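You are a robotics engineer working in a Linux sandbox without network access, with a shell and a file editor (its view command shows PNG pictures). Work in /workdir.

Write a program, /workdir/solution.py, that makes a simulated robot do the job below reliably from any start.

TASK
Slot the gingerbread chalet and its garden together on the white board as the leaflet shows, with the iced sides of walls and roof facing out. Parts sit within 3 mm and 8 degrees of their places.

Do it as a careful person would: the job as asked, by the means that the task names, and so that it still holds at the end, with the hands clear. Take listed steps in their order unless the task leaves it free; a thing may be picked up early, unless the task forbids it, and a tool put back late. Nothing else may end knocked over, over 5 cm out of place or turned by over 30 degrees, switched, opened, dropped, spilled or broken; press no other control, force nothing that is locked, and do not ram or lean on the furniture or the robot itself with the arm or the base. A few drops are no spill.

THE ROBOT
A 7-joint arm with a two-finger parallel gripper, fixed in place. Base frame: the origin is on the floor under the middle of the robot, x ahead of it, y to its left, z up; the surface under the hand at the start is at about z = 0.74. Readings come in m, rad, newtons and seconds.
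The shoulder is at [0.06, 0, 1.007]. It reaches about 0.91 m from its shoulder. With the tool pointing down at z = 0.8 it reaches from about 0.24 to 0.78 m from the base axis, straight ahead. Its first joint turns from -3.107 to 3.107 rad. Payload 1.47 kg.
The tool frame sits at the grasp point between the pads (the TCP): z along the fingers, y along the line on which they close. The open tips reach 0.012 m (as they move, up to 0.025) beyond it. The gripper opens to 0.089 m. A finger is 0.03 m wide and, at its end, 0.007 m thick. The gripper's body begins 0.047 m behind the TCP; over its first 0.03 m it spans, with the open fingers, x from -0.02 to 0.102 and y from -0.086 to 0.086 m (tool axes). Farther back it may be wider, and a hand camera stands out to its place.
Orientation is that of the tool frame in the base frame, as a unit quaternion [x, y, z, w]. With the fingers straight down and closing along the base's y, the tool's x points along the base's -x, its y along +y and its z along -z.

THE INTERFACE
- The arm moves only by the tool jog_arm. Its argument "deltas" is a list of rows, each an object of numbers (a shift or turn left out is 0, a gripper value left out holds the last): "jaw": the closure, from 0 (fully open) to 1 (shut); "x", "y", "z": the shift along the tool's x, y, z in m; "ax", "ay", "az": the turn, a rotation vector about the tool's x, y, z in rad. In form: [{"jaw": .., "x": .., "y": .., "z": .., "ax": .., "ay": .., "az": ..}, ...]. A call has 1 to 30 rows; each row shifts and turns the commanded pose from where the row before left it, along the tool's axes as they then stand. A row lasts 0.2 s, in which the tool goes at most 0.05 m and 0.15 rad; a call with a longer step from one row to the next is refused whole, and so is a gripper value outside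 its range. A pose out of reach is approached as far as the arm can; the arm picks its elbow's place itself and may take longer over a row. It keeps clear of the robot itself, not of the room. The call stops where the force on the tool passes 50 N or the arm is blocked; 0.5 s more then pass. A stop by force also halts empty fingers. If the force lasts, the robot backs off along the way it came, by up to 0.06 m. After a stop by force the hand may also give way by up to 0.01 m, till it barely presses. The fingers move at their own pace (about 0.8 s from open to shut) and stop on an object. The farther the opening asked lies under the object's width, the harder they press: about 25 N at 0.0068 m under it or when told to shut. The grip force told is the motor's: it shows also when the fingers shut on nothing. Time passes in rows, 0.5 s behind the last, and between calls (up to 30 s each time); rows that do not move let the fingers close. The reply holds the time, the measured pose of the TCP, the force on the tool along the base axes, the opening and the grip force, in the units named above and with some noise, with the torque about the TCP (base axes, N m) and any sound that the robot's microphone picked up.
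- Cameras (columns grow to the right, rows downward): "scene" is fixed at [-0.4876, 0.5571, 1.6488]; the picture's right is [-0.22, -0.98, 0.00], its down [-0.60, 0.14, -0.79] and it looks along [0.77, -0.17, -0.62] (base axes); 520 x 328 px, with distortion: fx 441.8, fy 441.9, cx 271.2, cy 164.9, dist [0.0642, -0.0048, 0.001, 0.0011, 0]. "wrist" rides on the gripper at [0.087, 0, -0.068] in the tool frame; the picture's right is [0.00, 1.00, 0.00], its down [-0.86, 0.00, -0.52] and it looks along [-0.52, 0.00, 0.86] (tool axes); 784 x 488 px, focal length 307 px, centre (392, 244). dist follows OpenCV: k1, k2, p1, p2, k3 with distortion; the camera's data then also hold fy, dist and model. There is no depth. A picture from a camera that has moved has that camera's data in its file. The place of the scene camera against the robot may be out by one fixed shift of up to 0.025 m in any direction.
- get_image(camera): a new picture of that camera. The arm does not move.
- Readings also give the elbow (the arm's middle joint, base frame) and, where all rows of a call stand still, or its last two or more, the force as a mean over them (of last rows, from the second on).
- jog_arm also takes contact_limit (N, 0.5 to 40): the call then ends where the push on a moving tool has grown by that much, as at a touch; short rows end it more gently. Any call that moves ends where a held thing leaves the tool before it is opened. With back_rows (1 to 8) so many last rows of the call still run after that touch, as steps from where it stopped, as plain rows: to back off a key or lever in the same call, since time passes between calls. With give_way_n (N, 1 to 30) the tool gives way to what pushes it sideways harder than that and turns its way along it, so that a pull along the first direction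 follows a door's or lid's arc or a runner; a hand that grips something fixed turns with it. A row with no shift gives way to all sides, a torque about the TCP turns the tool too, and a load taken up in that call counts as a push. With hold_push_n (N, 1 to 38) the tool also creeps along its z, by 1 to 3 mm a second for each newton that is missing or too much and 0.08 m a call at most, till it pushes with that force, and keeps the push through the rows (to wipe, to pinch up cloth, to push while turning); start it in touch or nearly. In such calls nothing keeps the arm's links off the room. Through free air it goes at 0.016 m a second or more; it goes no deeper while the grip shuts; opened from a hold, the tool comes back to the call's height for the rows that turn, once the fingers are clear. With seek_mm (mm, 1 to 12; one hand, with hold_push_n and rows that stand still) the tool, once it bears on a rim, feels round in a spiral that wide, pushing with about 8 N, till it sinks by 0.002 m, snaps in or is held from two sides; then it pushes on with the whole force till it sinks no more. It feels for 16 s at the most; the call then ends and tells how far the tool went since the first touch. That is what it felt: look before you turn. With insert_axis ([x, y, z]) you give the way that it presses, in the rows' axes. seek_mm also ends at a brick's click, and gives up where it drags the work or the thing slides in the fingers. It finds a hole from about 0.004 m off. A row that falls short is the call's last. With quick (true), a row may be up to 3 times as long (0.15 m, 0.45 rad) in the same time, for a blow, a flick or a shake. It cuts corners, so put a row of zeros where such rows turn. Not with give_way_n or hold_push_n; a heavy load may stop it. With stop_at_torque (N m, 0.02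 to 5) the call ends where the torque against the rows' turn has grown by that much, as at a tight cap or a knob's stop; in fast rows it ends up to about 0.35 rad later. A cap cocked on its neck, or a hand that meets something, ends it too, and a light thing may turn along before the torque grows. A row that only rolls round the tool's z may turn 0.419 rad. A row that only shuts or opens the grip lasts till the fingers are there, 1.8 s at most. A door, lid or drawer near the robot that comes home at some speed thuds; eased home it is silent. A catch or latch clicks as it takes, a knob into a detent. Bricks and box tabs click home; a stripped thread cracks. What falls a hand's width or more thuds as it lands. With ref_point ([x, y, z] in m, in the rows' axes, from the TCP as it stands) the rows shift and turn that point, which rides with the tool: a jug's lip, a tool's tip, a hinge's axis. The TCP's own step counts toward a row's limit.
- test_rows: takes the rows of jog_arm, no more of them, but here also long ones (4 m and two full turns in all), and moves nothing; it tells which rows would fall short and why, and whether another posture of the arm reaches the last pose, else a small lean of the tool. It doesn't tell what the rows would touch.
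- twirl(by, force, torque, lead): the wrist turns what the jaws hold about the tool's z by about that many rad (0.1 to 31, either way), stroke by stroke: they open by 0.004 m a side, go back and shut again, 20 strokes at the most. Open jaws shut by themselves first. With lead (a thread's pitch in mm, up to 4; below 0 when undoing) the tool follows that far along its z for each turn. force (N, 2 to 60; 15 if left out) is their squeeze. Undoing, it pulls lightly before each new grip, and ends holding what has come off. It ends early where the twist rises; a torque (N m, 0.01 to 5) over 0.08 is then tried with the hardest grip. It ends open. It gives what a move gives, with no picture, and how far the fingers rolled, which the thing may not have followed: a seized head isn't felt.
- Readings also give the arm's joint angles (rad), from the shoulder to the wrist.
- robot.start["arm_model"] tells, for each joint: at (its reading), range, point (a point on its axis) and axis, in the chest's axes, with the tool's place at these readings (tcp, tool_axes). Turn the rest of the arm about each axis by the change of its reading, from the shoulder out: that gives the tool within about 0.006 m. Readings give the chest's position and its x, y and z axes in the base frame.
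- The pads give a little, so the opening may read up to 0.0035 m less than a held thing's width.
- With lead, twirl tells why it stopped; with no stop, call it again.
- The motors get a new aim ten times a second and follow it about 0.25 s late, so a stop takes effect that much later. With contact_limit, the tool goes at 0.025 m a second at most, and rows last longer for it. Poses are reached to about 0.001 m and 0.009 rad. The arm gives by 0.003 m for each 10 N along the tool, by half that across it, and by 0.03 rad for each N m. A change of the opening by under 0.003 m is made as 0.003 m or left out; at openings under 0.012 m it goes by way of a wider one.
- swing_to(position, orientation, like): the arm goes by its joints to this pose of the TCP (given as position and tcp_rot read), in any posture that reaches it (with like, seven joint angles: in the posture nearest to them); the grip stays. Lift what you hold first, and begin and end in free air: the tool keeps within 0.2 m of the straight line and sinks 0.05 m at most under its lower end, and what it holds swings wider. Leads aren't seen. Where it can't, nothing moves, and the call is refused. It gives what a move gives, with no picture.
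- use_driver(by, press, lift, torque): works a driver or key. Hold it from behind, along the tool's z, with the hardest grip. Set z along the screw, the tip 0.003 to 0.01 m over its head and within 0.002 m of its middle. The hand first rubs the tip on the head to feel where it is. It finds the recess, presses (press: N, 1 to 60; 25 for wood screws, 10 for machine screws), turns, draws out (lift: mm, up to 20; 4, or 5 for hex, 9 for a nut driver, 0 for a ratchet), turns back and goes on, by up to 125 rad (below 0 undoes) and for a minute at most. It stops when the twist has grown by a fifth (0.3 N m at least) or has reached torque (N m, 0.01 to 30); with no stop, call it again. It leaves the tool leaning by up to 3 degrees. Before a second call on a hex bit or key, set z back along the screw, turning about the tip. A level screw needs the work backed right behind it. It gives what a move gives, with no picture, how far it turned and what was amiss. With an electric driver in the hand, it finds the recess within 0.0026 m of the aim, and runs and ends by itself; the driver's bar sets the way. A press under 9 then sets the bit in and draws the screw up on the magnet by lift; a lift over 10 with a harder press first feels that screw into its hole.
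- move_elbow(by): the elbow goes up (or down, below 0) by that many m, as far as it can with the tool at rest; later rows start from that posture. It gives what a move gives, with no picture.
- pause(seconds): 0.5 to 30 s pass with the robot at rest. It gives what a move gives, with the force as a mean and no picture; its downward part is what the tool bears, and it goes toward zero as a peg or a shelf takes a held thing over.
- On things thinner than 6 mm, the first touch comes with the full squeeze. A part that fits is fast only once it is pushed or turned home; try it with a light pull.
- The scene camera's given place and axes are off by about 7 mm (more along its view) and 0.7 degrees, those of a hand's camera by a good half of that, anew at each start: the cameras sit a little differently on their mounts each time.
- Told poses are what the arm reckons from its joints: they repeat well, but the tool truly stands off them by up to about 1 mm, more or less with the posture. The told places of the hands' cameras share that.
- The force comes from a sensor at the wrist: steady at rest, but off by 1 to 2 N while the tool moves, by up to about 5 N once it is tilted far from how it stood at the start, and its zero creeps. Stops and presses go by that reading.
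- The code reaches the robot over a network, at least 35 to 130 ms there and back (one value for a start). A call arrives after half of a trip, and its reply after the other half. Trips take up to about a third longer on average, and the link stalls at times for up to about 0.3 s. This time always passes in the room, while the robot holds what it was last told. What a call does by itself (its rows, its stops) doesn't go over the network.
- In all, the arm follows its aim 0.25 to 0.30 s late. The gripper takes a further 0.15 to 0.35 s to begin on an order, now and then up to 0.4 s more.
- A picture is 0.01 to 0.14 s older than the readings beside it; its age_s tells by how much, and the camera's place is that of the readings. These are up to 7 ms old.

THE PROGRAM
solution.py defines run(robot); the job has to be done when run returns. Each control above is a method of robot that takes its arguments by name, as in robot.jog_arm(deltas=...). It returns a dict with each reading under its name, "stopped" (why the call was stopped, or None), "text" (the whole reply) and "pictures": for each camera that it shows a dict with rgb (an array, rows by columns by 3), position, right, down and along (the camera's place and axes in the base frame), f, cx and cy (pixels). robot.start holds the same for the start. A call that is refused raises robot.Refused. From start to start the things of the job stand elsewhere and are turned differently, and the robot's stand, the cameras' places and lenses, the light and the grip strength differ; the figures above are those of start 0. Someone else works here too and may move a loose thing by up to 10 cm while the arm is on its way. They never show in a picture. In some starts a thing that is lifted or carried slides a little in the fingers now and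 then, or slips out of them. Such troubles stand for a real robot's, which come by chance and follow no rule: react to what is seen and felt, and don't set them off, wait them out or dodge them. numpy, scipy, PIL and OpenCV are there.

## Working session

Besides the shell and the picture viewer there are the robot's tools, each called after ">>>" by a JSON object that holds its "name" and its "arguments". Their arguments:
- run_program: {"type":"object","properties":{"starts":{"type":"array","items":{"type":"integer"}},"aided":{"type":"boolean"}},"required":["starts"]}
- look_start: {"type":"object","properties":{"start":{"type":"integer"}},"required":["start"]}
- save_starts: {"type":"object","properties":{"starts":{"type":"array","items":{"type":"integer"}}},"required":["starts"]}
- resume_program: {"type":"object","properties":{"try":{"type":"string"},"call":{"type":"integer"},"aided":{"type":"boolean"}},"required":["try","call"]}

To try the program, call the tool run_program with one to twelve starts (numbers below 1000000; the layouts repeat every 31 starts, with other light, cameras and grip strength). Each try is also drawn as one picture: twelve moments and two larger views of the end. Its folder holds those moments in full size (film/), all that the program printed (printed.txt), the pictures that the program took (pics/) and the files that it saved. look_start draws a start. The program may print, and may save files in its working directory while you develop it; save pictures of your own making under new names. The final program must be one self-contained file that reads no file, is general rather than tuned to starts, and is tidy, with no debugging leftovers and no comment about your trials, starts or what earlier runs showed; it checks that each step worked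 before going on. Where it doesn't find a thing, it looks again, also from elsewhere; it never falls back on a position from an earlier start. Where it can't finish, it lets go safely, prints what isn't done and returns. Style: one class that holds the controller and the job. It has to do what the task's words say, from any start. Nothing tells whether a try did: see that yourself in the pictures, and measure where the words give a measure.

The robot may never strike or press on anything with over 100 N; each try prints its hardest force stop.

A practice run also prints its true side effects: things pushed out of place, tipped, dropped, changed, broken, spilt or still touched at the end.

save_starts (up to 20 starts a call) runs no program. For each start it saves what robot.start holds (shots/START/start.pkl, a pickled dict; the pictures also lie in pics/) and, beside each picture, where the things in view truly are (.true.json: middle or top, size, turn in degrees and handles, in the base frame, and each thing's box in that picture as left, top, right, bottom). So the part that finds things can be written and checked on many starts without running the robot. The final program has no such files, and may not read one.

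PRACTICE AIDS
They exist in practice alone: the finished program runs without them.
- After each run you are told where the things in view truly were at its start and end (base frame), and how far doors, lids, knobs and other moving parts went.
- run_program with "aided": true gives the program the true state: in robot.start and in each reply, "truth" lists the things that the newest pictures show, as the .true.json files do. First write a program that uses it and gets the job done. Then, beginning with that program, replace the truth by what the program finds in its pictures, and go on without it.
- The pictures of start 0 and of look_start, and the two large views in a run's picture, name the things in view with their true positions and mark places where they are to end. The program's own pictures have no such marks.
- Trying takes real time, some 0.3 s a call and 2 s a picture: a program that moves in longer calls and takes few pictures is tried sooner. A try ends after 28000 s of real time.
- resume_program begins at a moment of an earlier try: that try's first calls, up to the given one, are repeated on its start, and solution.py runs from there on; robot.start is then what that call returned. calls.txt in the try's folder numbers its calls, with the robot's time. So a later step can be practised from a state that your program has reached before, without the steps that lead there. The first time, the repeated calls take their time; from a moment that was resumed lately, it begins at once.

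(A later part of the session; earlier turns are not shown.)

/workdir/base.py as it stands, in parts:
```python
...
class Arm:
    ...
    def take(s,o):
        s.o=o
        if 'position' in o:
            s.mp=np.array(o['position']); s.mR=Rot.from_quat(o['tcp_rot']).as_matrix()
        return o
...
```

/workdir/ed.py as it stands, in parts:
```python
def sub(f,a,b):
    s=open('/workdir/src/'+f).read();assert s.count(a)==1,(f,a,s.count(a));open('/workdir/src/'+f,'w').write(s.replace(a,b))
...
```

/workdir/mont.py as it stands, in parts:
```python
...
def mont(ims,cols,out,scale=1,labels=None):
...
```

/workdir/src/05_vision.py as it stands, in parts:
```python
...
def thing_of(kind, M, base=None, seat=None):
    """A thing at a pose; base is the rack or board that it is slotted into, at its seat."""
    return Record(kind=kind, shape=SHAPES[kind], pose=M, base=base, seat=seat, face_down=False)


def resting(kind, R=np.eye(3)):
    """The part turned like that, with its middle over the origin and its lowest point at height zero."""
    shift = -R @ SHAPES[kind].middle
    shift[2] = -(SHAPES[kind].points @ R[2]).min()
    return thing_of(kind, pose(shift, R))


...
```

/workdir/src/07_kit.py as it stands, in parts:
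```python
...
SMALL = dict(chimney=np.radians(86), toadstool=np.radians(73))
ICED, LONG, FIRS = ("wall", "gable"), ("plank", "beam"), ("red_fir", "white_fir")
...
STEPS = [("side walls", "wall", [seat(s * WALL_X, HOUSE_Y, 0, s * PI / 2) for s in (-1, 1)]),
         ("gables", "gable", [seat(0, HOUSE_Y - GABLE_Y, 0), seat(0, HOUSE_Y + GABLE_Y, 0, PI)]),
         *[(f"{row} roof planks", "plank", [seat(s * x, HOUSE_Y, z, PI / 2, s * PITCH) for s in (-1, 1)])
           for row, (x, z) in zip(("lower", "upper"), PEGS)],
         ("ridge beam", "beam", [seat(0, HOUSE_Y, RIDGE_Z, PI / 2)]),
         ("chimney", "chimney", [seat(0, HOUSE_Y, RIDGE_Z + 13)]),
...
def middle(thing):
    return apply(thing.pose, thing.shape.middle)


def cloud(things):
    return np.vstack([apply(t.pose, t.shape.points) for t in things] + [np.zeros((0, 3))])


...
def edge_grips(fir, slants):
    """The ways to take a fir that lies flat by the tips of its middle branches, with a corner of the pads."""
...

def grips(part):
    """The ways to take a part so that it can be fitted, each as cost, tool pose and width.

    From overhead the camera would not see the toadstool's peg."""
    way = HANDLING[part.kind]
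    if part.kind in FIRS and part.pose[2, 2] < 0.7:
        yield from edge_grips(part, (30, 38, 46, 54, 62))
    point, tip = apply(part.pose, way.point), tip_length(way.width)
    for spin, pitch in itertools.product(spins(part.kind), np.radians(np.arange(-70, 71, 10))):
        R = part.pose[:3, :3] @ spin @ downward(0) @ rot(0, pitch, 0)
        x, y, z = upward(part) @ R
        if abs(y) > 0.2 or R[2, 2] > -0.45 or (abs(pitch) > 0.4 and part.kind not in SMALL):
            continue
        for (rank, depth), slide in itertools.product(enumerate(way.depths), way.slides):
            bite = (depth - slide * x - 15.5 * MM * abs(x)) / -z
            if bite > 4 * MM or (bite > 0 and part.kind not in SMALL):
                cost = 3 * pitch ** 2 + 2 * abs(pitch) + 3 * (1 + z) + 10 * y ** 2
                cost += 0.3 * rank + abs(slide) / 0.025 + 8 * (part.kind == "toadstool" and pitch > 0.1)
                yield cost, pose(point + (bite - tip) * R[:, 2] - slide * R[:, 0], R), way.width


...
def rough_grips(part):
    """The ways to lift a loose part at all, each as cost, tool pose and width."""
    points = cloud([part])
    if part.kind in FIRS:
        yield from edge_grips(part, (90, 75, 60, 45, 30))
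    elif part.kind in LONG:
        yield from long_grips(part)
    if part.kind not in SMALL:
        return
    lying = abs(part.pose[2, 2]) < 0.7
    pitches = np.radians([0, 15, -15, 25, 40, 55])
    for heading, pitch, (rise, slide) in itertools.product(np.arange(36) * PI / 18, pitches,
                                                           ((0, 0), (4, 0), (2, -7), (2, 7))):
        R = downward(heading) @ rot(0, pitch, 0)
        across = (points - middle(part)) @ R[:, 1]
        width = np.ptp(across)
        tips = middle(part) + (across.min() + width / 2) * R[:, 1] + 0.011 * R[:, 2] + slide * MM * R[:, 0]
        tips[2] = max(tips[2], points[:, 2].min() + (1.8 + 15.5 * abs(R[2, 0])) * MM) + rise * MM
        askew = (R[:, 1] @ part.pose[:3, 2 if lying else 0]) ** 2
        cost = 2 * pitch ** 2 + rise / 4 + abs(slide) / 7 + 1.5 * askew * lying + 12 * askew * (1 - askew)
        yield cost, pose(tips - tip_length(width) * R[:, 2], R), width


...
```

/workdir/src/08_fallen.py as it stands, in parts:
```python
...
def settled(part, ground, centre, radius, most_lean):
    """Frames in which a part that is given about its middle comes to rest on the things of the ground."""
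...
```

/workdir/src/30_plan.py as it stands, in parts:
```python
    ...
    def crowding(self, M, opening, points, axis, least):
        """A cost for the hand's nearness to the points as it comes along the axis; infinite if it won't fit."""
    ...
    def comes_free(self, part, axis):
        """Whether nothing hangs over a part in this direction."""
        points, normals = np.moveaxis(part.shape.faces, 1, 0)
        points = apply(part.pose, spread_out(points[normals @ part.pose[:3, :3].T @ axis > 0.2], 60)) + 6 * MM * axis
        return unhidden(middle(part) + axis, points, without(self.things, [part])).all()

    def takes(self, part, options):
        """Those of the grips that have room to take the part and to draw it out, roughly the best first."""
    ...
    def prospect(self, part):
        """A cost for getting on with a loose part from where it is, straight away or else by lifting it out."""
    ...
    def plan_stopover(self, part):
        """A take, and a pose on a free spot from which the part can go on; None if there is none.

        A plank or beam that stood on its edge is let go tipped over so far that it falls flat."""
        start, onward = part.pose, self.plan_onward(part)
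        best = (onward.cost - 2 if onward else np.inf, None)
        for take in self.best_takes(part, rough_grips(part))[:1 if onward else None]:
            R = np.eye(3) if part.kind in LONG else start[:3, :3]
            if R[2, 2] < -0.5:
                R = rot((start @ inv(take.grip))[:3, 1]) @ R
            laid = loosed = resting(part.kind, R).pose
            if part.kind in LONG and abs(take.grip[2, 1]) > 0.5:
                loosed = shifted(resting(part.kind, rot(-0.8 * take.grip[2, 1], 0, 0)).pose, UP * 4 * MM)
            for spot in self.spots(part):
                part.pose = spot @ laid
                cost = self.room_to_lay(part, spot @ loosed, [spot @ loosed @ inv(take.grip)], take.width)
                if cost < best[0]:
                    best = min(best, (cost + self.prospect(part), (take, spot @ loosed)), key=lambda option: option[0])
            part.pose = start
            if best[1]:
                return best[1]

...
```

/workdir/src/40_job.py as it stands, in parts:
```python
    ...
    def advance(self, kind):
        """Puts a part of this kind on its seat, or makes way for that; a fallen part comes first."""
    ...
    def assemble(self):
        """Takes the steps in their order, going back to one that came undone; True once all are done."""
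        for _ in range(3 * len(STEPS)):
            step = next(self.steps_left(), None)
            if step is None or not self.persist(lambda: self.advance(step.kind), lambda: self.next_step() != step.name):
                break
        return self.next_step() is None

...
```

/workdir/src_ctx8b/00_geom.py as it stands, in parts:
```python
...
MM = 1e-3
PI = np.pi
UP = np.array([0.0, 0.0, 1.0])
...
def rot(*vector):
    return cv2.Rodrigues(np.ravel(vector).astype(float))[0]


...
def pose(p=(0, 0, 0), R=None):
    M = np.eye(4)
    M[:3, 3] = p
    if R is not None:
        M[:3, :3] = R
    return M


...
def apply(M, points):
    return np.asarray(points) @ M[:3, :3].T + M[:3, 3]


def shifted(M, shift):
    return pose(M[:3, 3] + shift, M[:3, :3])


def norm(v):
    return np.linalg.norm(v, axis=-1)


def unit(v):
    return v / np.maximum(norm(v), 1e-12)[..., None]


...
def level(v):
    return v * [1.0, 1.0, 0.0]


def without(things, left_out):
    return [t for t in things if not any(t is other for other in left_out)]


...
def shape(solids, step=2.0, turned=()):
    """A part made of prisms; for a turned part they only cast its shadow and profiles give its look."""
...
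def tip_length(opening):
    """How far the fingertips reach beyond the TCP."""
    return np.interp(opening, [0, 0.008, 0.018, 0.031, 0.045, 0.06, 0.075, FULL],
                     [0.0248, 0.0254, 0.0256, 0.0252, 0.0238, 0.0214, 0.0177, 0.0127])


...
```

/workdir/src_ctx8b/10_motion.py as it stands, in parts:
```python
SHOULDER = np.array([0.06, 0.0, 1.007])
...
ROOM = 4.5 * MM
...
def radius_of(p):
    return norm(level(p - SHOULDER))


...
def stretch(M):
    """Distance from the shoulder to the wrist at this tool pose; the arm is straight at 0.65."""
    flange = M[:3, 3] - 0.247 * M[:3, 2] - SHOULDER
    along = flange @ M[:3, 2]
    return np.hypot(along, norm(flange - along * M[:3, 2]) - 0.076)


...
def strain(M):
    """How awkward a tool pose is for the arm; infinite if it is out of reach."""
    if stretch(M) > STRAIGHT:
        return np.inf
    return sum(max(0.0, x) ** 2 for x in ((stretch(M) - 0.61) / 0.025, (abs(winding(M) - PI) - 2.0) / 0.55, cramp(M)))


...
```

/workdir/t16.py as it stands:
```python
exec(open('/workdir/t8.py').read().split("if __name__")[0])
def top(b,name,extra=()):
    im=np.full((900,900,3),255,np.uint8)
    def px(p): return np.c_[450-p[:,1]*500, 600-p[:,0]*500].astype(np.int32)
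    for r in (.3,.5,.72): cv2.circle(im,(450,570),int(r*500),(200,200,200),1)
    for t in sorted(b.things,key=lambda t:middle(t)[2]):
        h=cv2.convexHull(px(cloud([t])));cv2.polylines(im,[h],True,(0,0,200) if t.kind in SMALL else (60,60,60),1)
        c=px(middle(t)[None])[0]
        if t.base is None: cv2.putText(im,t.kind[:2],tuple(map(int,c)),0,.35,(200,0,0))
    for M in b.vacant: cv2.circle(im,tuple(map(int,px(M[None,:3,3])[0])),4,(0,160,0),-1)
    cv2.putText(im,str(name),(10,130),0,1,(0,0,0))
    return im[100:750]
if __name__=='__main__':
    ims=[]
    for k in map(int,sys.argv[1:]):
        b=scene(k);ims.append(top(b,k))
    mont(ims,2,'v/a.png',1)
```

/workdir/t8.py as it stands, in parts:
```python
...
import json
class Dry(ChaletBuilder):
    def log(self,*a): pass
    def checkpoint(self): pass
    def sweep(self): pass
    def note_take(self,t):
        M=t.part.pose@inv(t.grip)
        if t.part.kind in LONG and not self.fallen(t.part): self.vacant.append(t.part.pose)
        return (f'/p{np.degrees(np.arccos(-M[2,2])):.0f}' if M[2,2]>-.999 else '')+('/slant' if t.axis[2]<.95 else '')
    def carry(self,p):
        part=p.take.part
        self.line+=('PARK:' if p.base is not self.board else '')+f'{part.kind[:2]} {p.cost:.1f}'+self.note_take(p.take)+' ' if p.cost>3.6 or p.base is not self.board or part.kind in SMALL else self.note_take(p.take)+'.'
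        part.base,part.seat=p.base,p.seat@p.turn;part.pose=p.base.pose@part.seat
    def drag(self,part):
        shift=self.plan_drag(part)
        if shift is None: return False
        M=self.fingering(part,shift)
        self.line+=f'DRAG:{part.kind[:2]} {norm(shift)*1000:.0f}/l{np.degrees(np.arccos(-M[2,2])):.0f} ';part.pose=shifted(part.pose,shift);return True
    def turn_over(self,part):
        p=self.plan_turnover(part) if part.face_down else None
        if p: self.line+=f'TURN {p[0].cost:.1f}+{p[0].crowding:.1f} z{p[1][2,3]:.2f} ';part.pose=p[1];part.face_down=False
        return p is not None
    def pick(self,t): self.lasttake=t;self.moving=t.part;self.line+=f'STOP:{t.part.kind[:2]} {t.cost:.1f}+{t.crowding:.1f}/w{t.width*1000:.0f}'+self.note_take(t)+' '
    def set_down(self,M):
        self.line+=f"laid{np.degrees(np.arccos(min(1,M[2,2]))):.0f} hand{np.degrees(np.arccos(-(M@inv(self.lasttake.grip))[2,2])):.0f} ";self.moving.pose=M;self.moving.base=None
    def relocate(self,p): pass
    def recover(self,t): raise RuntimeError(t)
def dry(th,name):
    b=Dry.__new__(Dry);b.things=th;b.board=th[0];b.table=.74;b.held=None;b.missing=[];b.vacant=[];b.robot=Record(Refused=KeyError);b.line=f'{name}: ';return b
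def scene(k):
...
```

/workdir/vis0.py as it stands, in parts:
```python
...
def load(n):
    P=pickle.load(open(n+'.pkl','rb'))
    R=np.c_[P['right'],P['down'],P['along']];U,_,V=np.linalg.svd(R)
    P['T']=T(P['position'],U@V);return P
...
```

```bash
cd /workdir && cat > t30.py <<'E'
exec(open('/workdir/t16.py').read().split("if __name__=='__main__':\n    ims")[0])
def state(run,t):
    S=pickle.load(open(sorted(glob.glob(f'/workdir/runs/{run}/state{t}*.pkl'))[0],'rb'))
    b=dry(S['things'],run);b.board=S['board'];b.table=S['table'];b.vacant=S['vacant'];return b
if __name__=='__main__':
    b=state('031_start161','00992');p=[t for t in b.things if t.kind=='red_fir' and t.base is None][0]
    print(p.pose,radius_of(middle(p)),np.ptp(cloud([p])[:,2]))
    for name,g in (('grips',grips(p)),('rough',rough_grips(p))):
        for c,M,w in g:
            around=cloud(b.things)
            print(name,round(c,1),'z',M[:3,2],'y',M[:3,1],'stretch',round(stretch(M),3),'crowd',b.crowding(M,w+2*ROOM,around,-M[:3,2],MM),b.crowding(M,w+2*ROOM,around,UP,MM))
    cv2.imwrite('v/a.png',top(b,'161'))
E
python t30.py
```

```text
[[-0.88  0.28  0.38  0.29]
 [ 0.45  0.3   0.84  0.7 ]
 [ 0.12  0.91 -0.39  0.77]
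 [ 0.    0.    0.    1.  ]] 0.7644183932565047 0.03573786214632291
grips 2.1 z [-0.45 -0.74 -0.51] y [ 0.88 -0.45 -0.12] stretch 0.941 crowd inf inf
grips 2.5 z [-0.42 -0.66 -0.62] y [ 0.88 -0.45 -0.12] stretch 0.91 crowd inf inf
grips 2.1 z [-0.45 -0.74 -0.51] y [-0.88  0.45  0.12] stretch 0.941 crowd 0.022840360189537022 0.022840360189537022
grips 2.5 z [-0.42 -0.66 -0.62] y [-0.88  0.45  0.12] stretch 0.91 crowd 0.0 0.0
rough 2.0 z [-0.28 -0.3  -0.91] y [ 0.88 -0.45 -0.12] stretch 0.799 crowd 0.3511957825873234 0.3511957825873234
rough 2.0 z [-0.37 -0.51 -0.78] y [ 0.88 -0.45 -0.12] stretch 0.86 crowd 0.1172390477691675 0.1172390477691675
rough 2.4 z [-0.43 -0.68 -0.59] y [ 0.88 -0.45 -0.12] stretch 0.918 crowd inf inf
rough 2.0 z [-0.28 -0.3  -0.91] y [-0.88  0.45  0.12] stretch 0.799 crowd 0.3511957825873234 0.3511957825873234
rough 2.0 z [-0.37 -0.51 -0.78] y [-0.88  0.45  0.12] stretch 0.86 crowd 0.1172390477691675 0.1172390477691675
rough 2.4 z [-0.43 -0.68 -0.59] y [-0.88  0.45  0.12] stretch 0.918 crowd 0.0 0.0
```

```bash
cd /workdir && cat src/20_look.py
```

```text
    # ------------------------------------------------------------------ seeing

    @staticmethod
    def told_camera(picture):
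        u, _, v = np.linalg.svd(np.c_[picture["right"], picture["down"], picture["along"]])
        return pose(picture["position"], u @ v)

    def look(self):
        reply = self.robot.get_image(camera="wrist")
        self.truth = reply.get('truth')  #DEV
        picture = reply["pictures"]["wrist"]
        self.note_tool(self.told_camera(picture) @ inv(self.mount))
        view = make_view(picture, self.tool @ self.mount @ self.mount_error, self.tool, self.opening)
        if self.white is None:
            self.white = white_of(view)
        self.shots = getattr(self, 'shots', 0) + 1  #DEV
        __import__('pickle').dump(dict(rgb=view.rgb, f=view.f, cx=view.centre[0], cy=view.centre[1], camera=view.camera, tool=self.tool, opening=self.opening, white=self.white, truth=self.truth, things=[(t.kind, t.pose, t is self.held, t.base and t.base.kind) for t in self.things]), open(f'view{self.shots:03d}.pkl', 'wb'))  #DEV
        self.log('view', self.shots)  #DEV
        return read_colours(view, self.white)

    def look_at(self, point, distance, turn, tilt):
        """A view of the point from that far; tilt 0 keeps the tool upright, more tilt looks further outward."""
        while True:
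            R = downward(azimuth(point) + turn) @ rot(0, tilt, 0)
            goal = within_reach(pose(point - distance * R @ self.mount[:3, 2] - R @ self.mount[:3, 3], R))
            if tilt < 0.15 or cramp(goal) < 0.3:
                break
            tilt -= 0.1
        self.mind_posture()
        self.travel(goal, roughly=True)
        return self.look()

    def close_views(self, point):
        """Views of a place from all four sides, as far as the arm gets there."""
        return [self.look_at(point, 0.27, turn, tilt)
                for turn, tilt in ((PI / 2, 0.05), (PI, 0.0), (PI, 1.0), (1.5 * PI, 0.05))]

    def group(self, thing):
        """The thing with all that is slotted together with it; the rack or board comes last."""
        root = thing.base or thing
        return [t for t in self.things if t.base is root] + [root]

    def lost_house(self):
        """The board and what is built on it, as long as they are missing."""
        return next((group for group in self.missing if group[-1] is self.board), [])

    def wanted(self):
        """The missing groups; no part is looked for while the house is missing."""
        return [self.lost_house()] if self.lost_house() else list(self.missing)

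    def shift(self, things, change):
        for thing in things:
            thing.pose = change @ thing.pose

    def board_sightings(self):
        """Rough places of the board, from the fixed camera and then from a sweep of the wrist camera."""
        for az in (None, -1.0, -0.3, 0.4, 1.1, 1.8):
            if az is None:
                picture = self.robot.get_image(camera="scene")["pictures"]["scene"]
                view = make_view(picture, self.told_camera(picture))
            else:
                view = self.look_at(polar(az, 0.45, self.table), 0.45, PI, 0.45)
            for score, frame in detect([resting("board")], [read_colours(view, white_of(view))],
                                       polar(0, 0, self.table), 0.75, [], 4, 0.01)[:2]:
                if score > LEAST_MERIT["board"]:
                    yield np.r_[frame[:2, 3], self.table]

    def find_board(self):
        """Looks at the board from above and tells its front from its back by the slots."""
        layout = [resting("board")]
        for place in self.board_sightings():
            for distance, turn in ((0.30, PI), (0.36, PI / 2)):
                self.white = None
                view = self.look_at(place, distance, turn, 0.2)
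                for score, frame in detect(layout, [view], place, 0.15, [], 3, 0.01)[:1]:
                    ways = [frame @ layout[0].pose @ pose(R=rot(0, 0, yaw)) for yaw in (0, PI)]
                    self.log('board', score, [round(slot_darkness(M, view), 2) for M in ways])  #DEV
                    if score > LEAST_MERIT["board"]:
                        self.board = thing_of("board", max(ways, key=lambda M: slot_darkness(M, view)))
                        self.things = [self.board]
                        return view
        raise Trouble("the board is not in sight")

    def calibrate(self, views):
        """Finds how the camera really sits on the hand from the views that show the board."""
        sightings = []
        for view in views:
            fit = fit_edges([self.board], self.board.pose, [view], [0.012] * 3 + [0.02] * 3,
                            [0.02, 0.014, 0.007, 0.003, MM])
            fit = fit_edges(moved([self.board], fit.change), fit.frame, [view], [0.02] * 3 + [0.05] * 3, [MM, MM])
            fit.seen = inv(view.camera) @ fit.frame
            if fit.count > 120 and fit.support > 0.6:
                sightings.append((view.camera, fit))
        if len(sightings) < 4:
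            raise Trouble("too few views show the board")
        error, board, misfit = hand_eye(sightings, self.board.pose)
        self.log('calibrated', untwist(error) * 1000, misfit)  #DEV
        if np.median(misfit) > 2.5:
            raise Trouble("the views of the board disagree")
        self.mount_error = self.mount_error @ error
        for view in views:
            view.camera = view.camera @ error
        self.board.pose = board
        self.table = board[2, 3] - 16.5 * MM

    def survey(self):
        """Calibrates the camera and finds all the parts."""
        views = [self.find_board()]
        centre = self.board.pose[:3, 3]
        az = azimuth(centre)
        for point, distance, turn, tilt in ((centre, 0.24, 1.5 * PI, 0.0),
                                            (polar(az - 0.4, 0.52, self.table), 0.38, 1.5 * PI, 0.45),
                                            (polar(az - 0.75, 0.50, self.table), 0.38, PI, 0.55),
                                            (centre, 0.24, PI / 2, 0.45),
                                            (polar(az + 0.35, 0.52, self.table), 0.38, PI / 2, 0.45),
                                            (polar(az + 0.65, 0.48, self.table), 0.38, PI, 0.55),
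                                            (polar(az - 0.1, 0.60, self.table), 0.38, PI, 0.7)):
            views.append(self.look_at(point, distance, turn, tilt))
        self.calibrate(views)
        self.missing = [new_group(kind) for kind in KIT]
        self.search(views, centre, 0.65, first=True)
        self.sweep()
        self.read_icing(self.things, views)
        self.surveyed = True
        for t in self.things: self.log(t.kind, middle(t), self.versus(t))  #DEV

    def candidates(self, group, views, centre, radius):
        """Where the views suggest that a missing group is: (merit, its things), the best first."""
        kind, found = group[-1].kind, []
        rise = 3 * MM if kind in SMALL else 0.0
        keep = 4 if len(group) > 1 else 14 if radius > 0.2 else 6
        for layout in layouts(group):
            for score, frame in detect(layout, views, np.r_[centre[:2], self.table + rise], radius, self.things,
                                       keep, 1.5 * MM + 1.5 * rise):
                things = moved(layout, frame)
                if not any(t.kind == kind and norm(middle(t) - middle(things[-1])) < 0.028 for t in self.things):
                    found.append((score / LEAST_MERIT[kind], things))
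        return sorted(found, key=lambda entry: -entry[0])

    def adopt(self, group, things):
        """Counts a missing group as found where these things were seen."""
        self.shift(group, things[-1].pose @ inv(group[-1].pose))
        self.things += group
        self.missing = without(self.missing, [group])

    def free_slots(self, kind):
        """The racks, each with its slots in which a part of this kind could be stood."""
        for rack in (t for t in self.things if t.kind == ("fir_rack" if kind in FIRS else "wall_rack")):
            slots = PARKING if kind in SMALL else [seat(*at) for part, *at in RACKS[rack.kind] if part == kind]
            yield rack, [s for s in slots if all(norm(t.seat[:3, 3] - s[:3, 3]) > 0.03 for t in self.group(rack)[:-1])]

    def find_part(self, part, views, place, radius):
        """How sure the views are of a missing part near a place, and the part there; it may have slid into a slot."""
        bases = [*self.free_slots(part.kind), (self.board, self.open_seats(part.kind))] if self.surveyed else []
        slots = [(base, s @ pose([along * MM, 0, 0])) for base, seats in bases for s in seats
                 for along in (range(-20, 21, 4) if part.kind in SMALL and base is not self.board else [0])
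                 if norm(level(apply(base.pose, s[:3, 3]) - place)) < radius + 0.03]
        score, things = detect_loose(part.kind, views, place, radius, self.things, [base.pose @ s for base, s in slots])
        part.base, part.seat = None, None
        if score > 1:
            part.face_down = part.kind == "plank" and not icing_on(things[0], 1, views, self.things)[1]
            self.log('  face down', part.face_down, getattr(icing_on, 'last', 0))  #DEV
            for base, s in slots:
                off = inv(base.pose @ s) @ things[0].pose
                if base is not self.board and norm(off[:3, 3]) < 3 * MM and off[2, 2] > 0.99:
                    part.base, part.seat = base, s @ off
                elif norm(off[:3, 3]) < 2.2 * MM and off[2, 2] > 0.997 and not part.face_down:
                    part.base, part.seat = base, s
        return score, things

    def confirm(self, group, place, radius):
        """Looks closely about a place, and again at what shows there off the middle; True if the group is found."""
        root = group[-1]
        for last in (False, True):
            place = np.r_[place[:2], self.table]
            points = cloud(self.things + self.lost_house())
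            top = points[norm(level(points - place)) < 0.05, 2].max(initial=self.table)
            views = self.close_views(place + UP * max(0.02, top - self.table - 0.04))
            if root.kind in HANDLING:
                score, things = self.find_part(root, views, place, radius)
            else:
                score, things = (self.candidates(group, views, place, radius) + [(0.0, None)])[0]
            self.log('  confirm', root.kind, score, things and middle(things[-1]), things and things[-1].pose[2, :3], things and self.versus(things[-1]), root.base and root.base.kind)  #DEV
            centred = last or score < 0.4 or norm(level(middle(things[-1]) - place)) < 0.04
            if score > 1 and (centred or root.kind not in SMALL):
                self.adopt(group, things)
                self.read_icing([root], views)
                return True
            if centred:
                return False
            place, radius = middle(things[-1]), 0.04

    def search(self, views, centre, radius, first=False):
        """Searches the views for the missing things; all but clear first sightings of big things get a closer look."""
        for group in self.wanted():
            kind, tried = group[-1].kind, []
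            for score, things in self.candidates(group, views, centre, radius):
                place = middle(things[-1])
                if score < 0.35 or len(tried) >= (3 if first else 1):
                    break
                if any(norm(place - other) < 0.04 for other in tried):
                    continue
                self.log('search', kind, score, place)  #DEV
                tried.append(place)
                if first and score > 1.25 and kind not in SMALL:
                    self.adopt(group, things)
                    break
                if self.confirm(group, place, 0.06):
                    break

    def sweep(self):
        """Looks over the whole table, piece by piece, and then all round the house, as long as something is missing."""
        az = azimuth(self.board.pose[:3, 3])
        for offset, (radius, tilt) in itertools.product((-0.4, 0.1, -0.9, 0.6, 1.1, -1.4), ((0.7, 0.9), (0.36, 0.3))):
            if self.missing:
                point = polar(np.clip(az + offset, -1.7, 1.7), radius, self.table)
                self.search([self.look_at(point, 0.33, PI + side, tilt) for side in (-0.4, 0.4)], point, 0.3)
        for x, y in ((0, -0.07), (0.1, 0.025), (0, 0.12), (-0.1, 0.025)):
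            for group in self.wanted():
                self.confirm(group, apply(self.board.pose, [x, y, 0]), 0.12)

    def read_icing(self, parts, views):
        """Turns each wall and gable in the rack, as it is known, so that its iced face is on its -y side."""
        unread = [t for t in parts if t.kind in ICED and t.base is not self.board]
        for aside in (None, 0.09, -0.09):
            if aside is not None and unread:
                rack = (unread[0].base or unread[0]).pose
                turn = (np.arctan2(rack[1, 1], rack[0, 1]) - azimuth(rack[:3, 3]) - PI / 2) % PI + PI / 2
                views = [self.look_at(apply(rack, [aside, 0, 0.02]), 0.3, turn, -0.15)]
            for part in list(unread):
                side = iced_side(part, views, without(self.things, [part]))
                self.log('icing', part.kind, side, [(icing_on(part, s, views, without(self.things, [part]))[0], round(float(getattr(icing_on, 'last', 0)), 1)) for s in (-1, 1)])  #DEV
                if side:
                    part.pose = part.pose @ pose(R=rot(0, 0, PI * (side > 0)))
                    unread = without(unread, [part])

    def track(self, thing, views):
        """Refines where a thing is, with its group; False if the views don't show it near there."""
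        group = self.group(thing)
        kind, others, frame = group[-1].kind, without(self.things, group), pose(middle(group[-1]))
        rise = 0.2 * MM if kind in SMALL else 0.7 * MM
        for reach, margin in ((5 * MM, 0.0), (14 * MM, 0.1)):
            fit = fit_edges(group, frame, views, [reach / 2, reach / 2, rise, 0.003, 0.003, 6 * reach],
                            [reach, reach / 2, 2 * MM, MM], others)
            if kind in LEAST_SUPPORT:
                there = fit.count > 60 and fit.support > LEAST_SUPPORT[kind] + margin
            else:
                shown = [discounting(view, others) for view in views]
                there = (fit.support > 0.6 + margin
                         and merit(moved(group, fit.change), shown, others, fit) > 0.4 * LEAST_MERIT[kind])
            self.log('track', kind, untwist(inv(frame) @ fit.frame) * 1000, fit.count, fit.support, there)  #DEV
            if there:
                self.shift(group, fit.change)
                return True
        return False

    def relocate(self, thing):
        """Counts a thing that is no longer where it was as missing and looks for it."""
        group = self.group(thing)
        self.things = without(self.things, group)
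        group = next((lost for lost in self.missing if lost[-1] is group[-1]), group)
        self.missing = without(self.missing, [group]) + [group]
        if not self.confirm(group, middle(group[-1]), 0.15):
            self.sweep()
        if self.lost_house():
            raise Lost("board")

    def measure_grip(self, view, first):
        """Refines how the held part sits in the fingers, in which it may have slid or turned."""
        part, others = self.held, without(self.things, [self.held])
        frame = self.tool @ pose(UP * (tip_length(self.opening) - 0.008))

        def fit(x, z, turn, spread, widths):
            start = frame @ twist([x, 0, z, 0, turn, 0])
            model = thing_of(part.kind, start @ inv(frame) @ self.tool @ self.grip)
            found = fit_edges([model], start, [view], spread, widths, others)
            slide = np.abs(untwist(inv(frame) @ found.frame)) @ [20, 0, 10, 0, 0, 0]
            found.pose, found.score, found.slide = found.change @ model.pose, found.support + found.crosswise, slide
            return found

        by_edges = self.opening > 2 * HANDLING[part.kind].width
        roll = 0.04 if part.kind == "toadstool" or by_edges else 0.006
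        pitch = 0.04 if part.kind in SMALL or by_edges else 0.015
        best = fit(0, 0, 0, [0.6 * MM, 0.7 * MM, 0.4 * MM, roll, pitch, 0.008 + 0.03 * by_edges] if first
                   else [0.2 * MM, 0.3 * MM, MM, roll, pitch, 0.004], [2 * MM, MM, MM])
        self.log('grip', untwist(inv(frame) @ best.frame) * 1000, best.count, best.support, best.crosswise, best.swell * 1000)  #DEV
        if best.score < 1.55:
            slid = max((fit(*start, [3 * MM, 0.7 * MM, 3 * MM, roll, 0.05, 0.008], [4 * MM, 2 * MM, MM, MM])
                        for start in itertools.product((0, -0.005, 0.005), (0, -0.005, 0.005, 0.01), (0, -0.1, 0.1))),
                       key=lambda f: f.score - f.slide)
            self.log('  slid?', untwist(inv(frame) @ slid.frame) * 1000, slid.support, slid.crosswise, slid.swell * 1000, slid.score - slid.slide > best.score + 0.15)  #DEV
            if slid.score - slid.slide > best.score + 0.15:
                best = slid
        part.pose, self.grip = best.pose, inv(self.tool) @ best.pose

    def measure_seat(self, view, kind, base, place):
        """Where a seat of the board or rack is, going by the parts that carry a part of this kind."""
        if not self.track(base, [view]):
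            raise Astray(base)
        frame = base.pose @ place
        carriers = [t for t in self.things if t.base is base and t.kind == HANDLING[kind].carrier
                    and norm(t.pose[:3, 3] - frame[:3, 3]) < 0.11]
        if not carriers:
            return frame
        fit = fit_edges(carriers, frame, [view], [0.5 * MM] * 3 + [0.004] * 3, [1.5 * MM, MM],
                        without(self.things, carriers))
        self.log('anchor', untwist(inv(frame) @ fit.frame) * 1000, fit.count, fit.support)  #DEV
        return fit.frame

    def sits(self, part, frame, views, support, allowance):
        """Whether the views show a part down in its seat at this frame."""
        way, others = HANDLING[part.kind], without(self.things, [part])
        starts = [lifted(frame, height) for height in np.arange(0, max(way.guided, way.short) + 5 * MM, 3 * MM)]
        fits = [fit_edges([thing_of(part.kind, M)], M, views, [MM, MM, 2 * MM, 0.03, 0.03, 0.015],
                          [3 * MM, 2 * MM, MM], others) for M in starts]
        fit = max(fits, key=lambda f: f.support - 10 * abs((inv(frame) @ f.frame)[2, 3]))
        self.log('  misfit', part.kind, untwist(inv(frame) @ fit.frame) * 1000, fit.count, [round(float(f.support), 2) for f in fits], self.versus(thing_of(part.kind, frame)))  #DEV
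        off = untwist(inv(frame) @ fit.frame)
        return fit.support > support and off[2] < allowance and norm(off[3:5]) < allowance / 0.045
```

```bash
cd /workdir && cat t21.py; cat resume.sh; cat build.sh; cat ed.py; grep -n "def resting" -A8 src/05_vision.py
```

```text
exec(open('/workdir/t8.py').read().split("if __name__")[0])
rng=np.random.default_rng(0)
for k in map(int,sys.argv[1:]):
  for kind in FIRS:
    b=scene(k);ALL=STEPS[:]
    STEPS[:]=ALL[:6 if kind=='red_fir' else 7];b.assemble();STEPS[:]=ALL;b.line=f'{k} {kind}: '
    f=[t for t in b.things if t.kind==kind][0];a=rng.uniform(0,7)
    f.base=f.seat=None
    spot=apply(b.board.pose,[0,-.07,0]) if rng.random()<.5 else b.vacant[1][:3,3]
    f.pose=pose(spot,rot(0,0,a))@resting(kind,rot(PI/2,0,0)).pose;t0=time.time()
    try:
        for _ in range(4):
            if f.base is not b.board: b.advance(kind)
    except Trouble as e: b.line+='FAIL'
    print(b.line,f'{spot[2]:.2f} [{time.time()-t0:.0f}s]',flush=True)
#!/bin/bash
# ./resume.sh RUN T [epilogue.py] : solution.py = src + state of that run's checkpoint at time T; prints the call number
cd /workdir
python3 - "$@" <<'PY'
import sys,glob,base64,zlib,pickle
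run,T=sys.argv[1],float(sys.argv[2])
d=f'runs/{run}'
f=min(glob.glob(d+'/state*.pkl'),key=lambda f:abs(float(f.split('state')[1][:-4])-T));t=float(f.split('state')[1][:-4])
st=pickle.load(open(f,'rb'))
for th in st['things']+[x for g in st['missing'] for x in g]+[x for x in [st['origin']] if x]: th.shape=None
blob=base64.b64encode(zlib.compress(pickle.dumps(st))).decode()
calls=[l.split() for l in open(d+'/calls.txt')]
calls=[c for c in calls if c[0].isdigit()]
k=min(range(len(calls)),key=lambda i:abs(float(calls[i][1])-t))
while k+1<len(calls) and calls[k+1][3]=='get_image' and 0: k+=1
src=''.join(open(x).read() for x in sorted(glob.glob('src/*.py')))
src+=f'''

def restored(robot):
    import pickle,zlib,base64
    b=ChaletBuilder.__new__(ChaletBuilder);b.__dict__.update(pickle.loads(zlib.decompress(base64.b64decode("{blob}"))));b.robot=robot
    for t in b.things+[x for g in b.missing for x in g]: t.shape=SHAPES[t.kind]
    b.__dict__.setdefault('doubt',1e-6);b.__dict__.setdefault('vacant',[])
    b.rest();b.aim=b.tool.copy()
    return b
def run(robot):
    restored(robot).assemble()
'''
if len(sys.argv)>3: src+=open(sys.argv[3]).read()
open('solution.py','w').write(src)
print(d,f,'call',calls[k])
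PY
#!/bin/bash
# ./build.sh = with DEV lines ; ./build.sh final = stripped
cd /workdir
if [ "$1" = final ]; then cat src/*.py | grep -v '#DEV$' > solution.py; else cat src/*.py > solution.py; fi
python3 -c "import ast;ast.parse(open('solution.py').read())" && wc -l solution.py
def sub(f,a,b):
    s=open('/workdir/src/'+f).read();assert s.count(a)==1,(f,a,s.count(a));open('/workdir/src/'+f,'w').write(s.replace(a,b))
def cut(f,a,b,new):
    s=open('/workdir/src/'+f).read();assert s.count(a)==1,(f,a,s.count(a));i=s.index(a);j=s.index(b,i) if b else len(s);open('/workdir/src/'+f,'w').write(s[:i]+new+s[j:])
293:def resting(kind, R=np.eye(3)):
294-    """The part turned like that, with its middle over the origin and its lowest point at height zero."""
295-    shift = -R @ SHAPES[kind].middle
296-    shift[2] = -(SHAPES[kind].points @ R[2]).min()
297-    return thing_of(kind, pose(shift, R))
298-
299-
300-def detect(layout, views, centre, radius, others, keep, loose_height=1.5 * MM):
301-    """Where the things of the layout, which keep together, may stand: (merit, frame), the best first."""
```

```bash
cd /workdir && cat > t31.py <<'E'
# random fir drops near the rack, dry planner
exec(open('/workdir/t8.py').read().split("if __name__")[0])
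import os
def built(k,n):
    f=f'/tmp/built_{k}_{n}.pkl'
    if not os.path.exists(f):
        b=scene(k);ALL=STEPS[:];STEPS[:]=ALL[:n];b.assemble();STEPS[:]=ALL
        pickle.dump((b.things,b.vacant),open(f,'wb'))
    th,vac=pickle.load(open(f,'rb'));b=dry(th,k);b.vacant=vac;return b
def drop(b,f,spot,rng):
    part=thing_of(f.kind,pose(-rot(PI/2,0,0)@f.shape.middle,rot(PI/2,0,0)))
    ground=[t for t in without(b.things,[f]) if t.kind not in FIRS]
    fr=settled(part,ground,np.r_[spot[:2],.74],.005,1.0);F=fr[rng.integers(len(fr))]
    f.base=f.seat=None;f.pose=F@part.pose
if __name__=='__main__':
 for k in map(int,sys.argv[1:]):
  for i in range(3):
    rng=np.random.default_rng(k*10+i)
    b=built(k,6);kind='red_fir';b.line=f'{k}/{i}: '
    f=[t for t in b.things if t.kind==kind][rng.integers(2)]
    rack=f.base.pose;spot=middle(f)+rack[:3,1]*rng.uniform(.03,.07)*rng.choice([-1,1])+rack[:3,0]*rng.uniform(-.03,.03)
    drop(b,f,spot,rng);t0=time.time()
    b.line+=f'r{radius_of(middle(f)):.2f} z{middle(f)[2]:.3f} apex out{f.pose[:3,2]@unit(level(middle(f)-SHOULDER)):.1f} up{f.pose[2,2]:.2f} | '
    try:
        for _ in range(4):
            if f.base is not b.board: b.advance(kind)
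    except Trouble as e: b.line+='FAIL'
    print(b.line,f'[{time.time()-t0:.0f}s]',flush=True)
E
(python t31.py 0 2 4 6 8 10 12 > /tmp/a1.txt 2>&1 &  python t31.py 1 3 5 7 9 11 13 > /tmp/a2.txt 2>&1; wait); cat /tmp/a1.txt /tmp/a2.txt
```

```text
0/0: r0.71 z0.760 apex out-0.4 up0.23 | FAIL [0s]
0/1: r0.78 z0.743 apex out-0.7 up0.00 | STOP:re 2.0+0.0/w39/p45 laid90 hand45 PARK:re 8.8/p60 ./p10. [2s]
0/2: r0.62 z0.764 apex out0.9 up0.23 | STOP:re 2.7+0.0/w39/p32 laid77 hand32 PARK:re 12.1/p52 . [4s]
2/0: r0.63 z0.761 apex out0.4 up-0.47 | FAIL [0s]
2/1: r0.74 z0.757 apex out0.9 up-0.26 | FAIL [0s]
2/2: r0.64 z0.759 apex out0.6 up0.25 | FAIL [0s]
4/0: r0.68 z0.743 apex out-0.7 up0.00 | DRAG:re 20/l10 STOP:re 2.4+0.1/w39/p15 laid90 hand15 re 19.1/p60  [11s]
4/1: r0.71 z0.754 apex out0.4 up-0.25 | FAIL [0s]
4/2: r0.74 z0.743 apex out-0.6 up0.00 | DRAG:re 20/l20 STOP:re 3.9+0.1/w39/p15 laid90 hand15 PARK:re 7.6/p60 . [4s]
6/0: r0.71 z0.761 apex out-0.9 up-0.47 | STOP:re 3.0+0.1/w39/p32 laid118 hand32 STOP:re 2.0+0.0/w39/p32 laid118 hand32 STOP:re 2.0+0.0/w39/p32 laid118 hand32 STOP:re 2.0+0.0/w39/p32 laid118 hand32  [4s]
6/1: r0.67 z0.754 apex out-0.1 up-0.25 | STOP:re 2.0+0.1/w39/p33 laid104 hand33 STOP:re 2.0+0.0/w39/p21 laid104 hand21 STOP:re 2.0+0.1/w39/p33 laid104 hand33 STOP:re 2.0+0.1/w39/p33 laid104 hand33  [5s]
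6/2: r0.77 z0.754 apex out0.1 up-0.25 | FAIL [0s]
8/0: r0.69 z0.762 apex out0.8 up-0.47 | FAIL [0s]
8/1: r0.63 z0.765 apex out1.0 up0.00 | STOP:re 2.4+0.1/w39/p15 laid90 hand15 PARK:re 11.0/p60 . [7s]
8/2: r0.72 z0.743 apex out-0.8 up0.00 | DRAG:re 20/l10 STOP:re 2.5+0.0/w39/p30 laid90 hand30 re 17.8/p60  [13s]
10/0: r0.67 z0.755 apex out0.9 up-0.25 | FAIL [0s]
10/1: r0.68 z0.758 apex out0.9 up-0.26 | FAIL [0s]
10/2: r0.58 z0.756 apex out0.5 up0.25 | STOP:re 2.0+0.2/w39/p15 laid76 hand15 PARK:re 11.4/p47 . [7s]
12/0: r0.65 z0.760 apex out-0.3 up0.00 | FAIL [0s]
12/1: r0.65 z0.758 apex out-0.9 up0.25 | STOP:re 2.6+0.5/w39/p33 laid76 hand33 /p47. [2s]
12/2: r0.62 z0.759 apex out-0.7 up0.25 | STOP:re 2.8+0.1/w39/p15 laid76 hand15 /p47. [2s]
1/0: r0.59 z0.758 apex out-0.1 up0.00 | re 51.9/p51  [0s]
1/1: r0.52 z0.758 apex out-0.8 up-0.25 | STOP:re 4.8+0.0/w39/p21 laid104 hand21 STOP:re 2.0+0.1/w39/p33 laid104 hand33 STOP:re 2.0+0.1/w39/p33 laid104 hand33 STOP:re 2.0+0.1/w39/p33 laid104 hand33  [5s]
1/2: r0.49 z0.759 apex out0.9 up0.00 | DRAG:re 60/l10 STOP:re 2.0+0.6/w39 laid90 hand0 PARK:re 10.6/p60 . [5s]
3/0: r0.67 z0.754 apex out0.4 up-0.25 | FAIL [0s]
3/1: r0.71 z0.764 apex out-0.3 up0.23 | FAIL [0s]
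3/2: r0.62 z0.776 apex out0.6 up0.48 | FAIL [0s]
5/0: r0.68 z0.743 apex out0.4 up0.00 | STOP:re 3.1+0.0/w39 laid90 hand0 re 16.1/p60  [11s]
5/1: r0.72 z0.759 apex out0.5 up-0.25 | FAIL [0s]
5/2: r0.67 z0.754 apex out-0.6 up-0.25 | FAIL [0s]
7/0: r0.62 z0.753 apex out-0.6 up0.26 | STOP:re 2.3+1.4/w39/p15 laid75 hand15 /p37. [1s]
7/1: r0.63 z0.765 apex out1.0 up0.00 | STOP:re 2.0+0.0/w39 laid90 hand0 /p52. [1s]
7/2: r0.71 z0.765 apex out-0.4 up0.00 | STOP:re 2.7+0.6/w39 laid90 hand0 /p52. [1s]
9/0: r0.64 z0.756 apex out0.7 up0.25 | FAIL [0s]
9/1: r0.63 z0.752 apex out-0.8 up0.26 | FAIL [1s]
9/2: r0.76 z0.762 apex out0.9 up-0.47 | FAIL [0s]
11/0: r0.68 z0.754 apex out-0.3 up-0.25 | FAIL [0s]
11/1: r0.64 z0.760 apex out0.7 up0.48 | STOP:re 2.4+0.0/w39 laid61 hand1 PARK:re 7.8/p31 . [4s]
11/2: r0.61 z0.743 apex out-0.4 up0.00 | STOP:re 2.0+0.0/w39 laid90 hand0 PARK:re 9.7/p60 . [3s]
13/0: r0.63 z0.762 apex out0.6 up0.23 | STOP:re 2.1+0.1/w39/p29 laid77 hand29 re 18.4/p52  [7s]
13/1: r0.74 z0.757 apex out-1.0 up0.26 | STOP:re 2.2+0.0/w39/p30 laid75 hand30 PARK:re 9.2/p45 .. [4s]
13/2: r0.59 z0.761 apex out0.1 up-0.42 | FAIL [0s]
```

```bash
cd /workdir && cat > /tmp/p.py <<'E'
exec(open('/workdir/ed.py').read())
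sub('07_kit.py','''def grips(part):
''','''def outline_grips(fir):
    """The ways to lift a lying fir by the ends of its foot or else by its foot and its top, askew if need be."""
    points, foot = cloud([fir]), -9 * (fir.kind == "red_fir")
    pairs = np.array([[(-25, 0, 2), (25, 0, 2)], [(6, 0, foot), (6, 0, 64)], [(-6, 0, foot), (-6, 0, 64)]]) * MM
    pitches = np.radians([0, 15, -15, 30, -30, 45, -45, 55, -55])
    for ends, side, share, pitch in itertools.product(apply(fir.pose, pairs), (-1, 1), (1, 0.5, 0), pitches):
        line = side * unit(ends[1] - ends[0])
        askew = abs(line[2]) * (1 - share)
        if abs(line[2]) < 0.6 and (share == 1 or askew > 0.05):
            y = unit(line * [1, 1, share])
            down = unit(y[2] * y - UP)
            R, across, centre = np.c_[np.cross(y, down), y, down] @ rot(0, pitch, 0), points @ y, ends.mean(0)
            width = np.ptp(across)
            corner = centre + (across.min() + width / 2 - centre @ y) * y + (np.ptp(ends @ down) / 2 + 1.6 * MM) * down
            M = pose(corner - R @ [-15.2 * MM * np.sign(pitch), 0, tip_length(width)], R)
            yield width / 0.016 + 2 * pitch ** 2 + 5 * askew, M, width


def grips(part):
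''')
sub('07_kit.py','''        yield from edge_grips(part, (90, 75, 60, 45, 30))
''','''        yield from edge_grips(part, (90, 75, 60, 45, 30))
        yield from outline_grips(part)
''')
sub('30_plan.py','''        A plank or beam that stood on its edge is let go tipped over so far that it falls flat."""''','''        A fir that leant falls flat when it is let go; a plank or beam that stood on its edge is tipped to do so."""''')
sub('30_plan.py','''            if R[2, 2] < -0.5:
''','''            if part.kind in SMALL and R[2, 2] < -0.5:
''')
sub('30_plan.py','''            if part.kind in LONG and abs(take.grip[2, 1]) > 0.5:
''','''            if part.kind in FIRS and R[2, 2] < 0.9:
                laid = resting(part.kind, rot(np.sign(R[2, 1]) * np.cross(R[:, 1], UP)) @ R).pose
            elif part.kind in LONG and abs(take.grip[2, 1]) > 0.5:
''')
sub('30_plan.py','''                if cost < best[0]:
                    best = min(best, (cost + self.prospect(part), (take, spot @ loosed)), key=lambda option: option[0])
            part.pose = start
''','''                if cost < best[0]:
                    best = min(best, (cost + self.prospect(part), (take, spot @ loosed)), key=lambda option: option[0])
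            part.pose = start
''')
E
python /tmp/p.py && sed -i 's/self.moving.pose=M;self.moving.base=None/self.moving.pose=flatten(self.moving,M);self.moving.base=None/' t8.py && cat >> t8.py <<'E'
E
python - <<'E'
s=open('/workdir/t8.py').read()
s=s.replace("class Dry(","""def flatten(p,M):
    R=M[:3,:3]
    if p.kind not in FIRS or R[2,2]>.9: return M
    for _ in range(3): R=rot(np.sign(R[2,1])*np.cross(R[:,1],UP))@R
    return shifted(resting(p.kind,R).pose,np.r_[apply(M,p.shape.middle)[:2],.74])
class Dry(""")
open('/workdir/t8.py','w').write(s)
E
(python t31.py 0 2 4 6 8 10 12 > /tmp/a1.txt 2>&1 &  python t31.py 1 3 5 7 9 11 13 > /tmp/a2.txt 2>&1; wait); cat /tmp/a1.txt /tmp/a2.txt
```

```text
0/0: r0.71 z0.760 apex out-0.4 up0.23 | STOP:re 5.8+0.0/w73/p20 laid77 hand20 PARK:re 12.4/p60 . [10s]
0/1: r0.78 z0.743 apex out-0.7 up0.00 | STOP:re 2.0+0.0/w39/p45 laid90 hand45 PARK:re 8.8/p60 ./p10. [2s]
0/2: r0.62 z0.764 apex out0.9 up0.23 | STOP:re 2.7+0.0/w39/p32 laid77 hand32 PARK:re 12.1/p60 . [10s]
2/0: r0.63 z0.761 apex out0.4 up-0.47 | FAIL [0s]
2/1: r0.74 z0.757 apex out0.9 up-0.26 | STOP:re 25.4+0.9/w50/p55 laid105 hand55 /p52. [1s]
2/2: r0.64 z0.759 apex out0.6 up0.25 | STOP:re 4.7+0.0/w73/p21 laid76 hand21 /p52. [2s]
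4/0: r0.68 z0.743 apex out-0.7 up0.00 | STOP:re 4.4+0.8/w50/p15 laid90 hand15 re 19.1/p60  [10s]
4/1: r0.71 z0.754 apex out0.4 up-0.25 | STOP:re 5.7+0.0/w73/p33 laid104 hand33 re 19.1/p60  [11s]
4/2: r0.74 z0.743 apex out-0.6 up0.00 | STOP:re 6.0+0.0/w73/p15 laid90 hand15 PARK:re 7.9/p60 ./p10. [4s]
6/0: r0.71 z0.761 apex out-0.9 up-0.47 | STOP:re 3.0+0.1/w39/p32 laid118 hand32 PARK:re 8.0/p60 ./p20. [3s]
6/1: r0.67 z0.754 apex out-0.1 up-0.25 | STOP:re 2.0+0.1/w39/p33 laid104 hand33 PARK:re 8.0/p60 ./p20. [3s]
6/2: r0.77 z0.754 apex out0.1 up-0.25 | STOP:re 8.1+1.5/w74/p17 laid104 hand17 PARK:re 8.5/p60 ./p20. [3s]
8/0: r0.69 z0.762 apex out0.8 up-0.47 | STOP:re 3.9+0.1/w50/p21 laid118 hand21 re 17.8/p60  [12s]
8/1: r0.63 z0.765 apex out1.0 up0.00 | STOP:re 2.4+0.1/w39/p15 laid90 hand15 PARK:re 11.0/p60 . [8s]
8/2: r0.72 z0.743 apex out-0.8 up0.00 | STOP:re 5.2+0.0/w50/p15 laid90 hand15 re 17.8/p60  [14s]
10/0: r0.67 z0.755 apex out0.9 up-0.25 | STOP:re 3.9+0.0/w50/p15 laid104 hand15 re 20.1/p60  [14s]
10/1: r0.68 z0.758 apex out0.9 up-0.26 | STOP:re 3.5+0.8/w50/p15 laid105 hand15 PARK:re 11.4/p60 . [10s]
10/2: r0.58 z0.756 apex out0.5 up0.25 | STOP:re 2.0+0.2/w39/p15 laid76 hand15 PARK:re 11.4/p60 . [10s]
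12/0: r0.65 z0.760 apex out-0.3 up0.00 | STOP:re 5.3+0.1/w73/p15 laid90 hand15 /p60. [3s]
12/1: r0.65 z0.758 apex out-0.9 up0.25 | STOP:re 2.6+0.5/w39/p33 laid76 hand33 /p60. [2s]
12/2: r0.62 z0.759 apex out-0.7 up0.25 | STOP:re 2.8+0.1/w39/p15 laid76 hand15 /p60. [3s]
1/0: r0.59 z0.758 apex out-0.1 up0.00 | re 51.9/p51  [0s]
1/1: r0.52 z0.758 apex out-0.8 up-0.25 | STOP:re 4.6+0.0/w73/p14 laid104 hand14 re 14.7/p60  [11s]
1/2: r0.49 z0.759 apex out0.9 up0.00 | DRAG:re 60/l10 STOP:re 2.0+0.6/w39 laid90 hand0 PARK:re 10.6/p60 . [7s]
3/0: r0.67 z0.754 apex out0.4 up-0.25 | STOP:re 3.1+0.0/w50/p15 laid104 hand15 PARK:re 9.5/p60 ./p10. [3s]
3/1: r0.71 z0.764 apex out-0.3 up0.23 | STOP:re 5.7+0.0/w73/p20 laid77 hand20 re 16.6/p60  [12s]
3/2: r0.62 z0.776 apex out0.6 up0.48 | FAIL [0s]
5/0: r0.68 z0.743 apex out0.4 up0.00 | STOP:re 3.1+0.0/w39 laid90 hand0 re 16.1/p60  [12s]
5/1: r0.72 z0.759 apex out0.5 up-0.25 | STOP:re 4.2+0.0/w50/p33 laid104 hand33 PARK:re 9.1/p60 .. [2s]
5/2: r0.67 z0.754 apex out-0.6 up-0.25 | STOP:re 5.1+0.0/w50/p17 laid104 hand17 re 16.1/p60  [15s]
7/0: r0.62 z0.753 apex out-0.6 up0.26 | STOP:re 2.3+1.4/w39/p15 laid75 hand15 /p52. [2s]
7/1: r0.63 z0.765 apex out1.0 up0.00 | STOP:re 2.0+0.0/w39 laid90 hand0 /p52. [1s]
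7/2: r0.71 z0.765 apex out-0.4 up0.00 | STOP:re 2.7+0.6/w39 laid90 hand0 /p52. [1s]
9/0: r0.64 z0.756 apex out0.7 up0.25 | FAIL [0s]
9/1: r0.63 z0.752 apex out-0.8 up0.26 | FAIL [2s]
9/2: r0.76 z0.762 apex out0.9 up-0.47 | STOP:re 34.1+0.3/w50/p55 laid118 hand55 re 18.6/p60  [9s]
11/0: r0.68 z0.754 apex out-0.3 up-0.25 | FAIL [0s]
11/1: r0.64 z0.760 apex out0.7 up0.48 | STOP:re 2.4+0.0/w39 laid61 hand1 PARK:re 9.7/p60 . [3s]
11/2: r0.61 z0.743 apex out-0.4 up0.00 | STOP:re 2.0+0.0/w39 laid90 hand0 PARK:re 9.7/p60 . [3s]
13/0: r0.63 z0.762 apex out0.6 up0.23 | STOP:re 2.1+0.1/w39/p29 laid77 hand29 re 18.4/p60  [11s]
13/1: r0.74 z0.757 apex out-1.0 up0.26 | STOP:re 2.2+0.0/w39/p30 laid75 hand30 PARK:re 9.2/p60 .. [3s]
13/2: r0.59 z0.761 apex out0.1 up-0.42 | FAIL [0s]
```

```bash
cd /workdir && cat > t32.py <<'E'
exec(open('/workdir/t31.py').read().split("if __name__=='__main__':\n for")[0])
def case(k,i):
    rng=np.random.default_rng(k*10+i)
    b=built(k,6);kind='red_fir';b.line=f'{k}/{i}: '
    f=[t for t in b.things if t.kind==kind][rng.integers(2)]
    rack=f.base.pose;spot=middle(f)+rack[:3,1]*rng.uniform(.03,.07)*rng.choice([-1,1])+rack[:3,0]*rng.uniform(-.03,.03)
    drop(b,f,spot,rng);return b,f,rack
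ims=[]
for k,i in ((2,0),(3,2),(9,0),(9,1),(11,0),(13,2)):
    b,f,rack=case(k,i);o=list(rough_grips(f));around=cloud(b.things)
    reach=[x for x in o if strain(x[1])<np.inf]
    from scipy.spatial import cKDTree
    d=cKDTree(cloud([t for t in without(b.things,[f]) if t.kind in FIRS])).query(cloud([f]))[0].min()
    print(k,i,len(o),'reach',len(reach),'room',sum(b.crowding(M,w+2*ROOM,around,UP,MM)<np.inf for c,M,w in reach),'free',b.comes_free(f,UP),'to firs',round(d*1000,1),'takes',len(list(b.takes(f,o))))
    im=np.full((400,400,3),255,np.uint8)
    for t in b.things:
        P=cloud([t])-middle(f)
        for p in P[norm(level(P))<.13]: cv2.circle(im,(int(200-p[1]*1500),int(200-p[0]*1500)),1,(0,0,220) if t is f else (90,90,90),-1)
    ims.append(im)
mont(ims,3,'v/a.png',1)
E
python t32.py
```

```text
2 0 168 reach 106 room 7 free False to firs 30.5 takes 0
3 2 136 reach 106 room 0 free True to firs 45.2 takes 0
9 0 172 reach 128 room 0 free True to firs 32.4 takes 0
9 1 136 reach 96 room 0 free True to firs 31.2 takes 0
11 0 170 reach 110 room 0 free True to firs 31.3 takes 0
13 2 168 reach 114 room 0 free True to firs 36.0 takes 0
```

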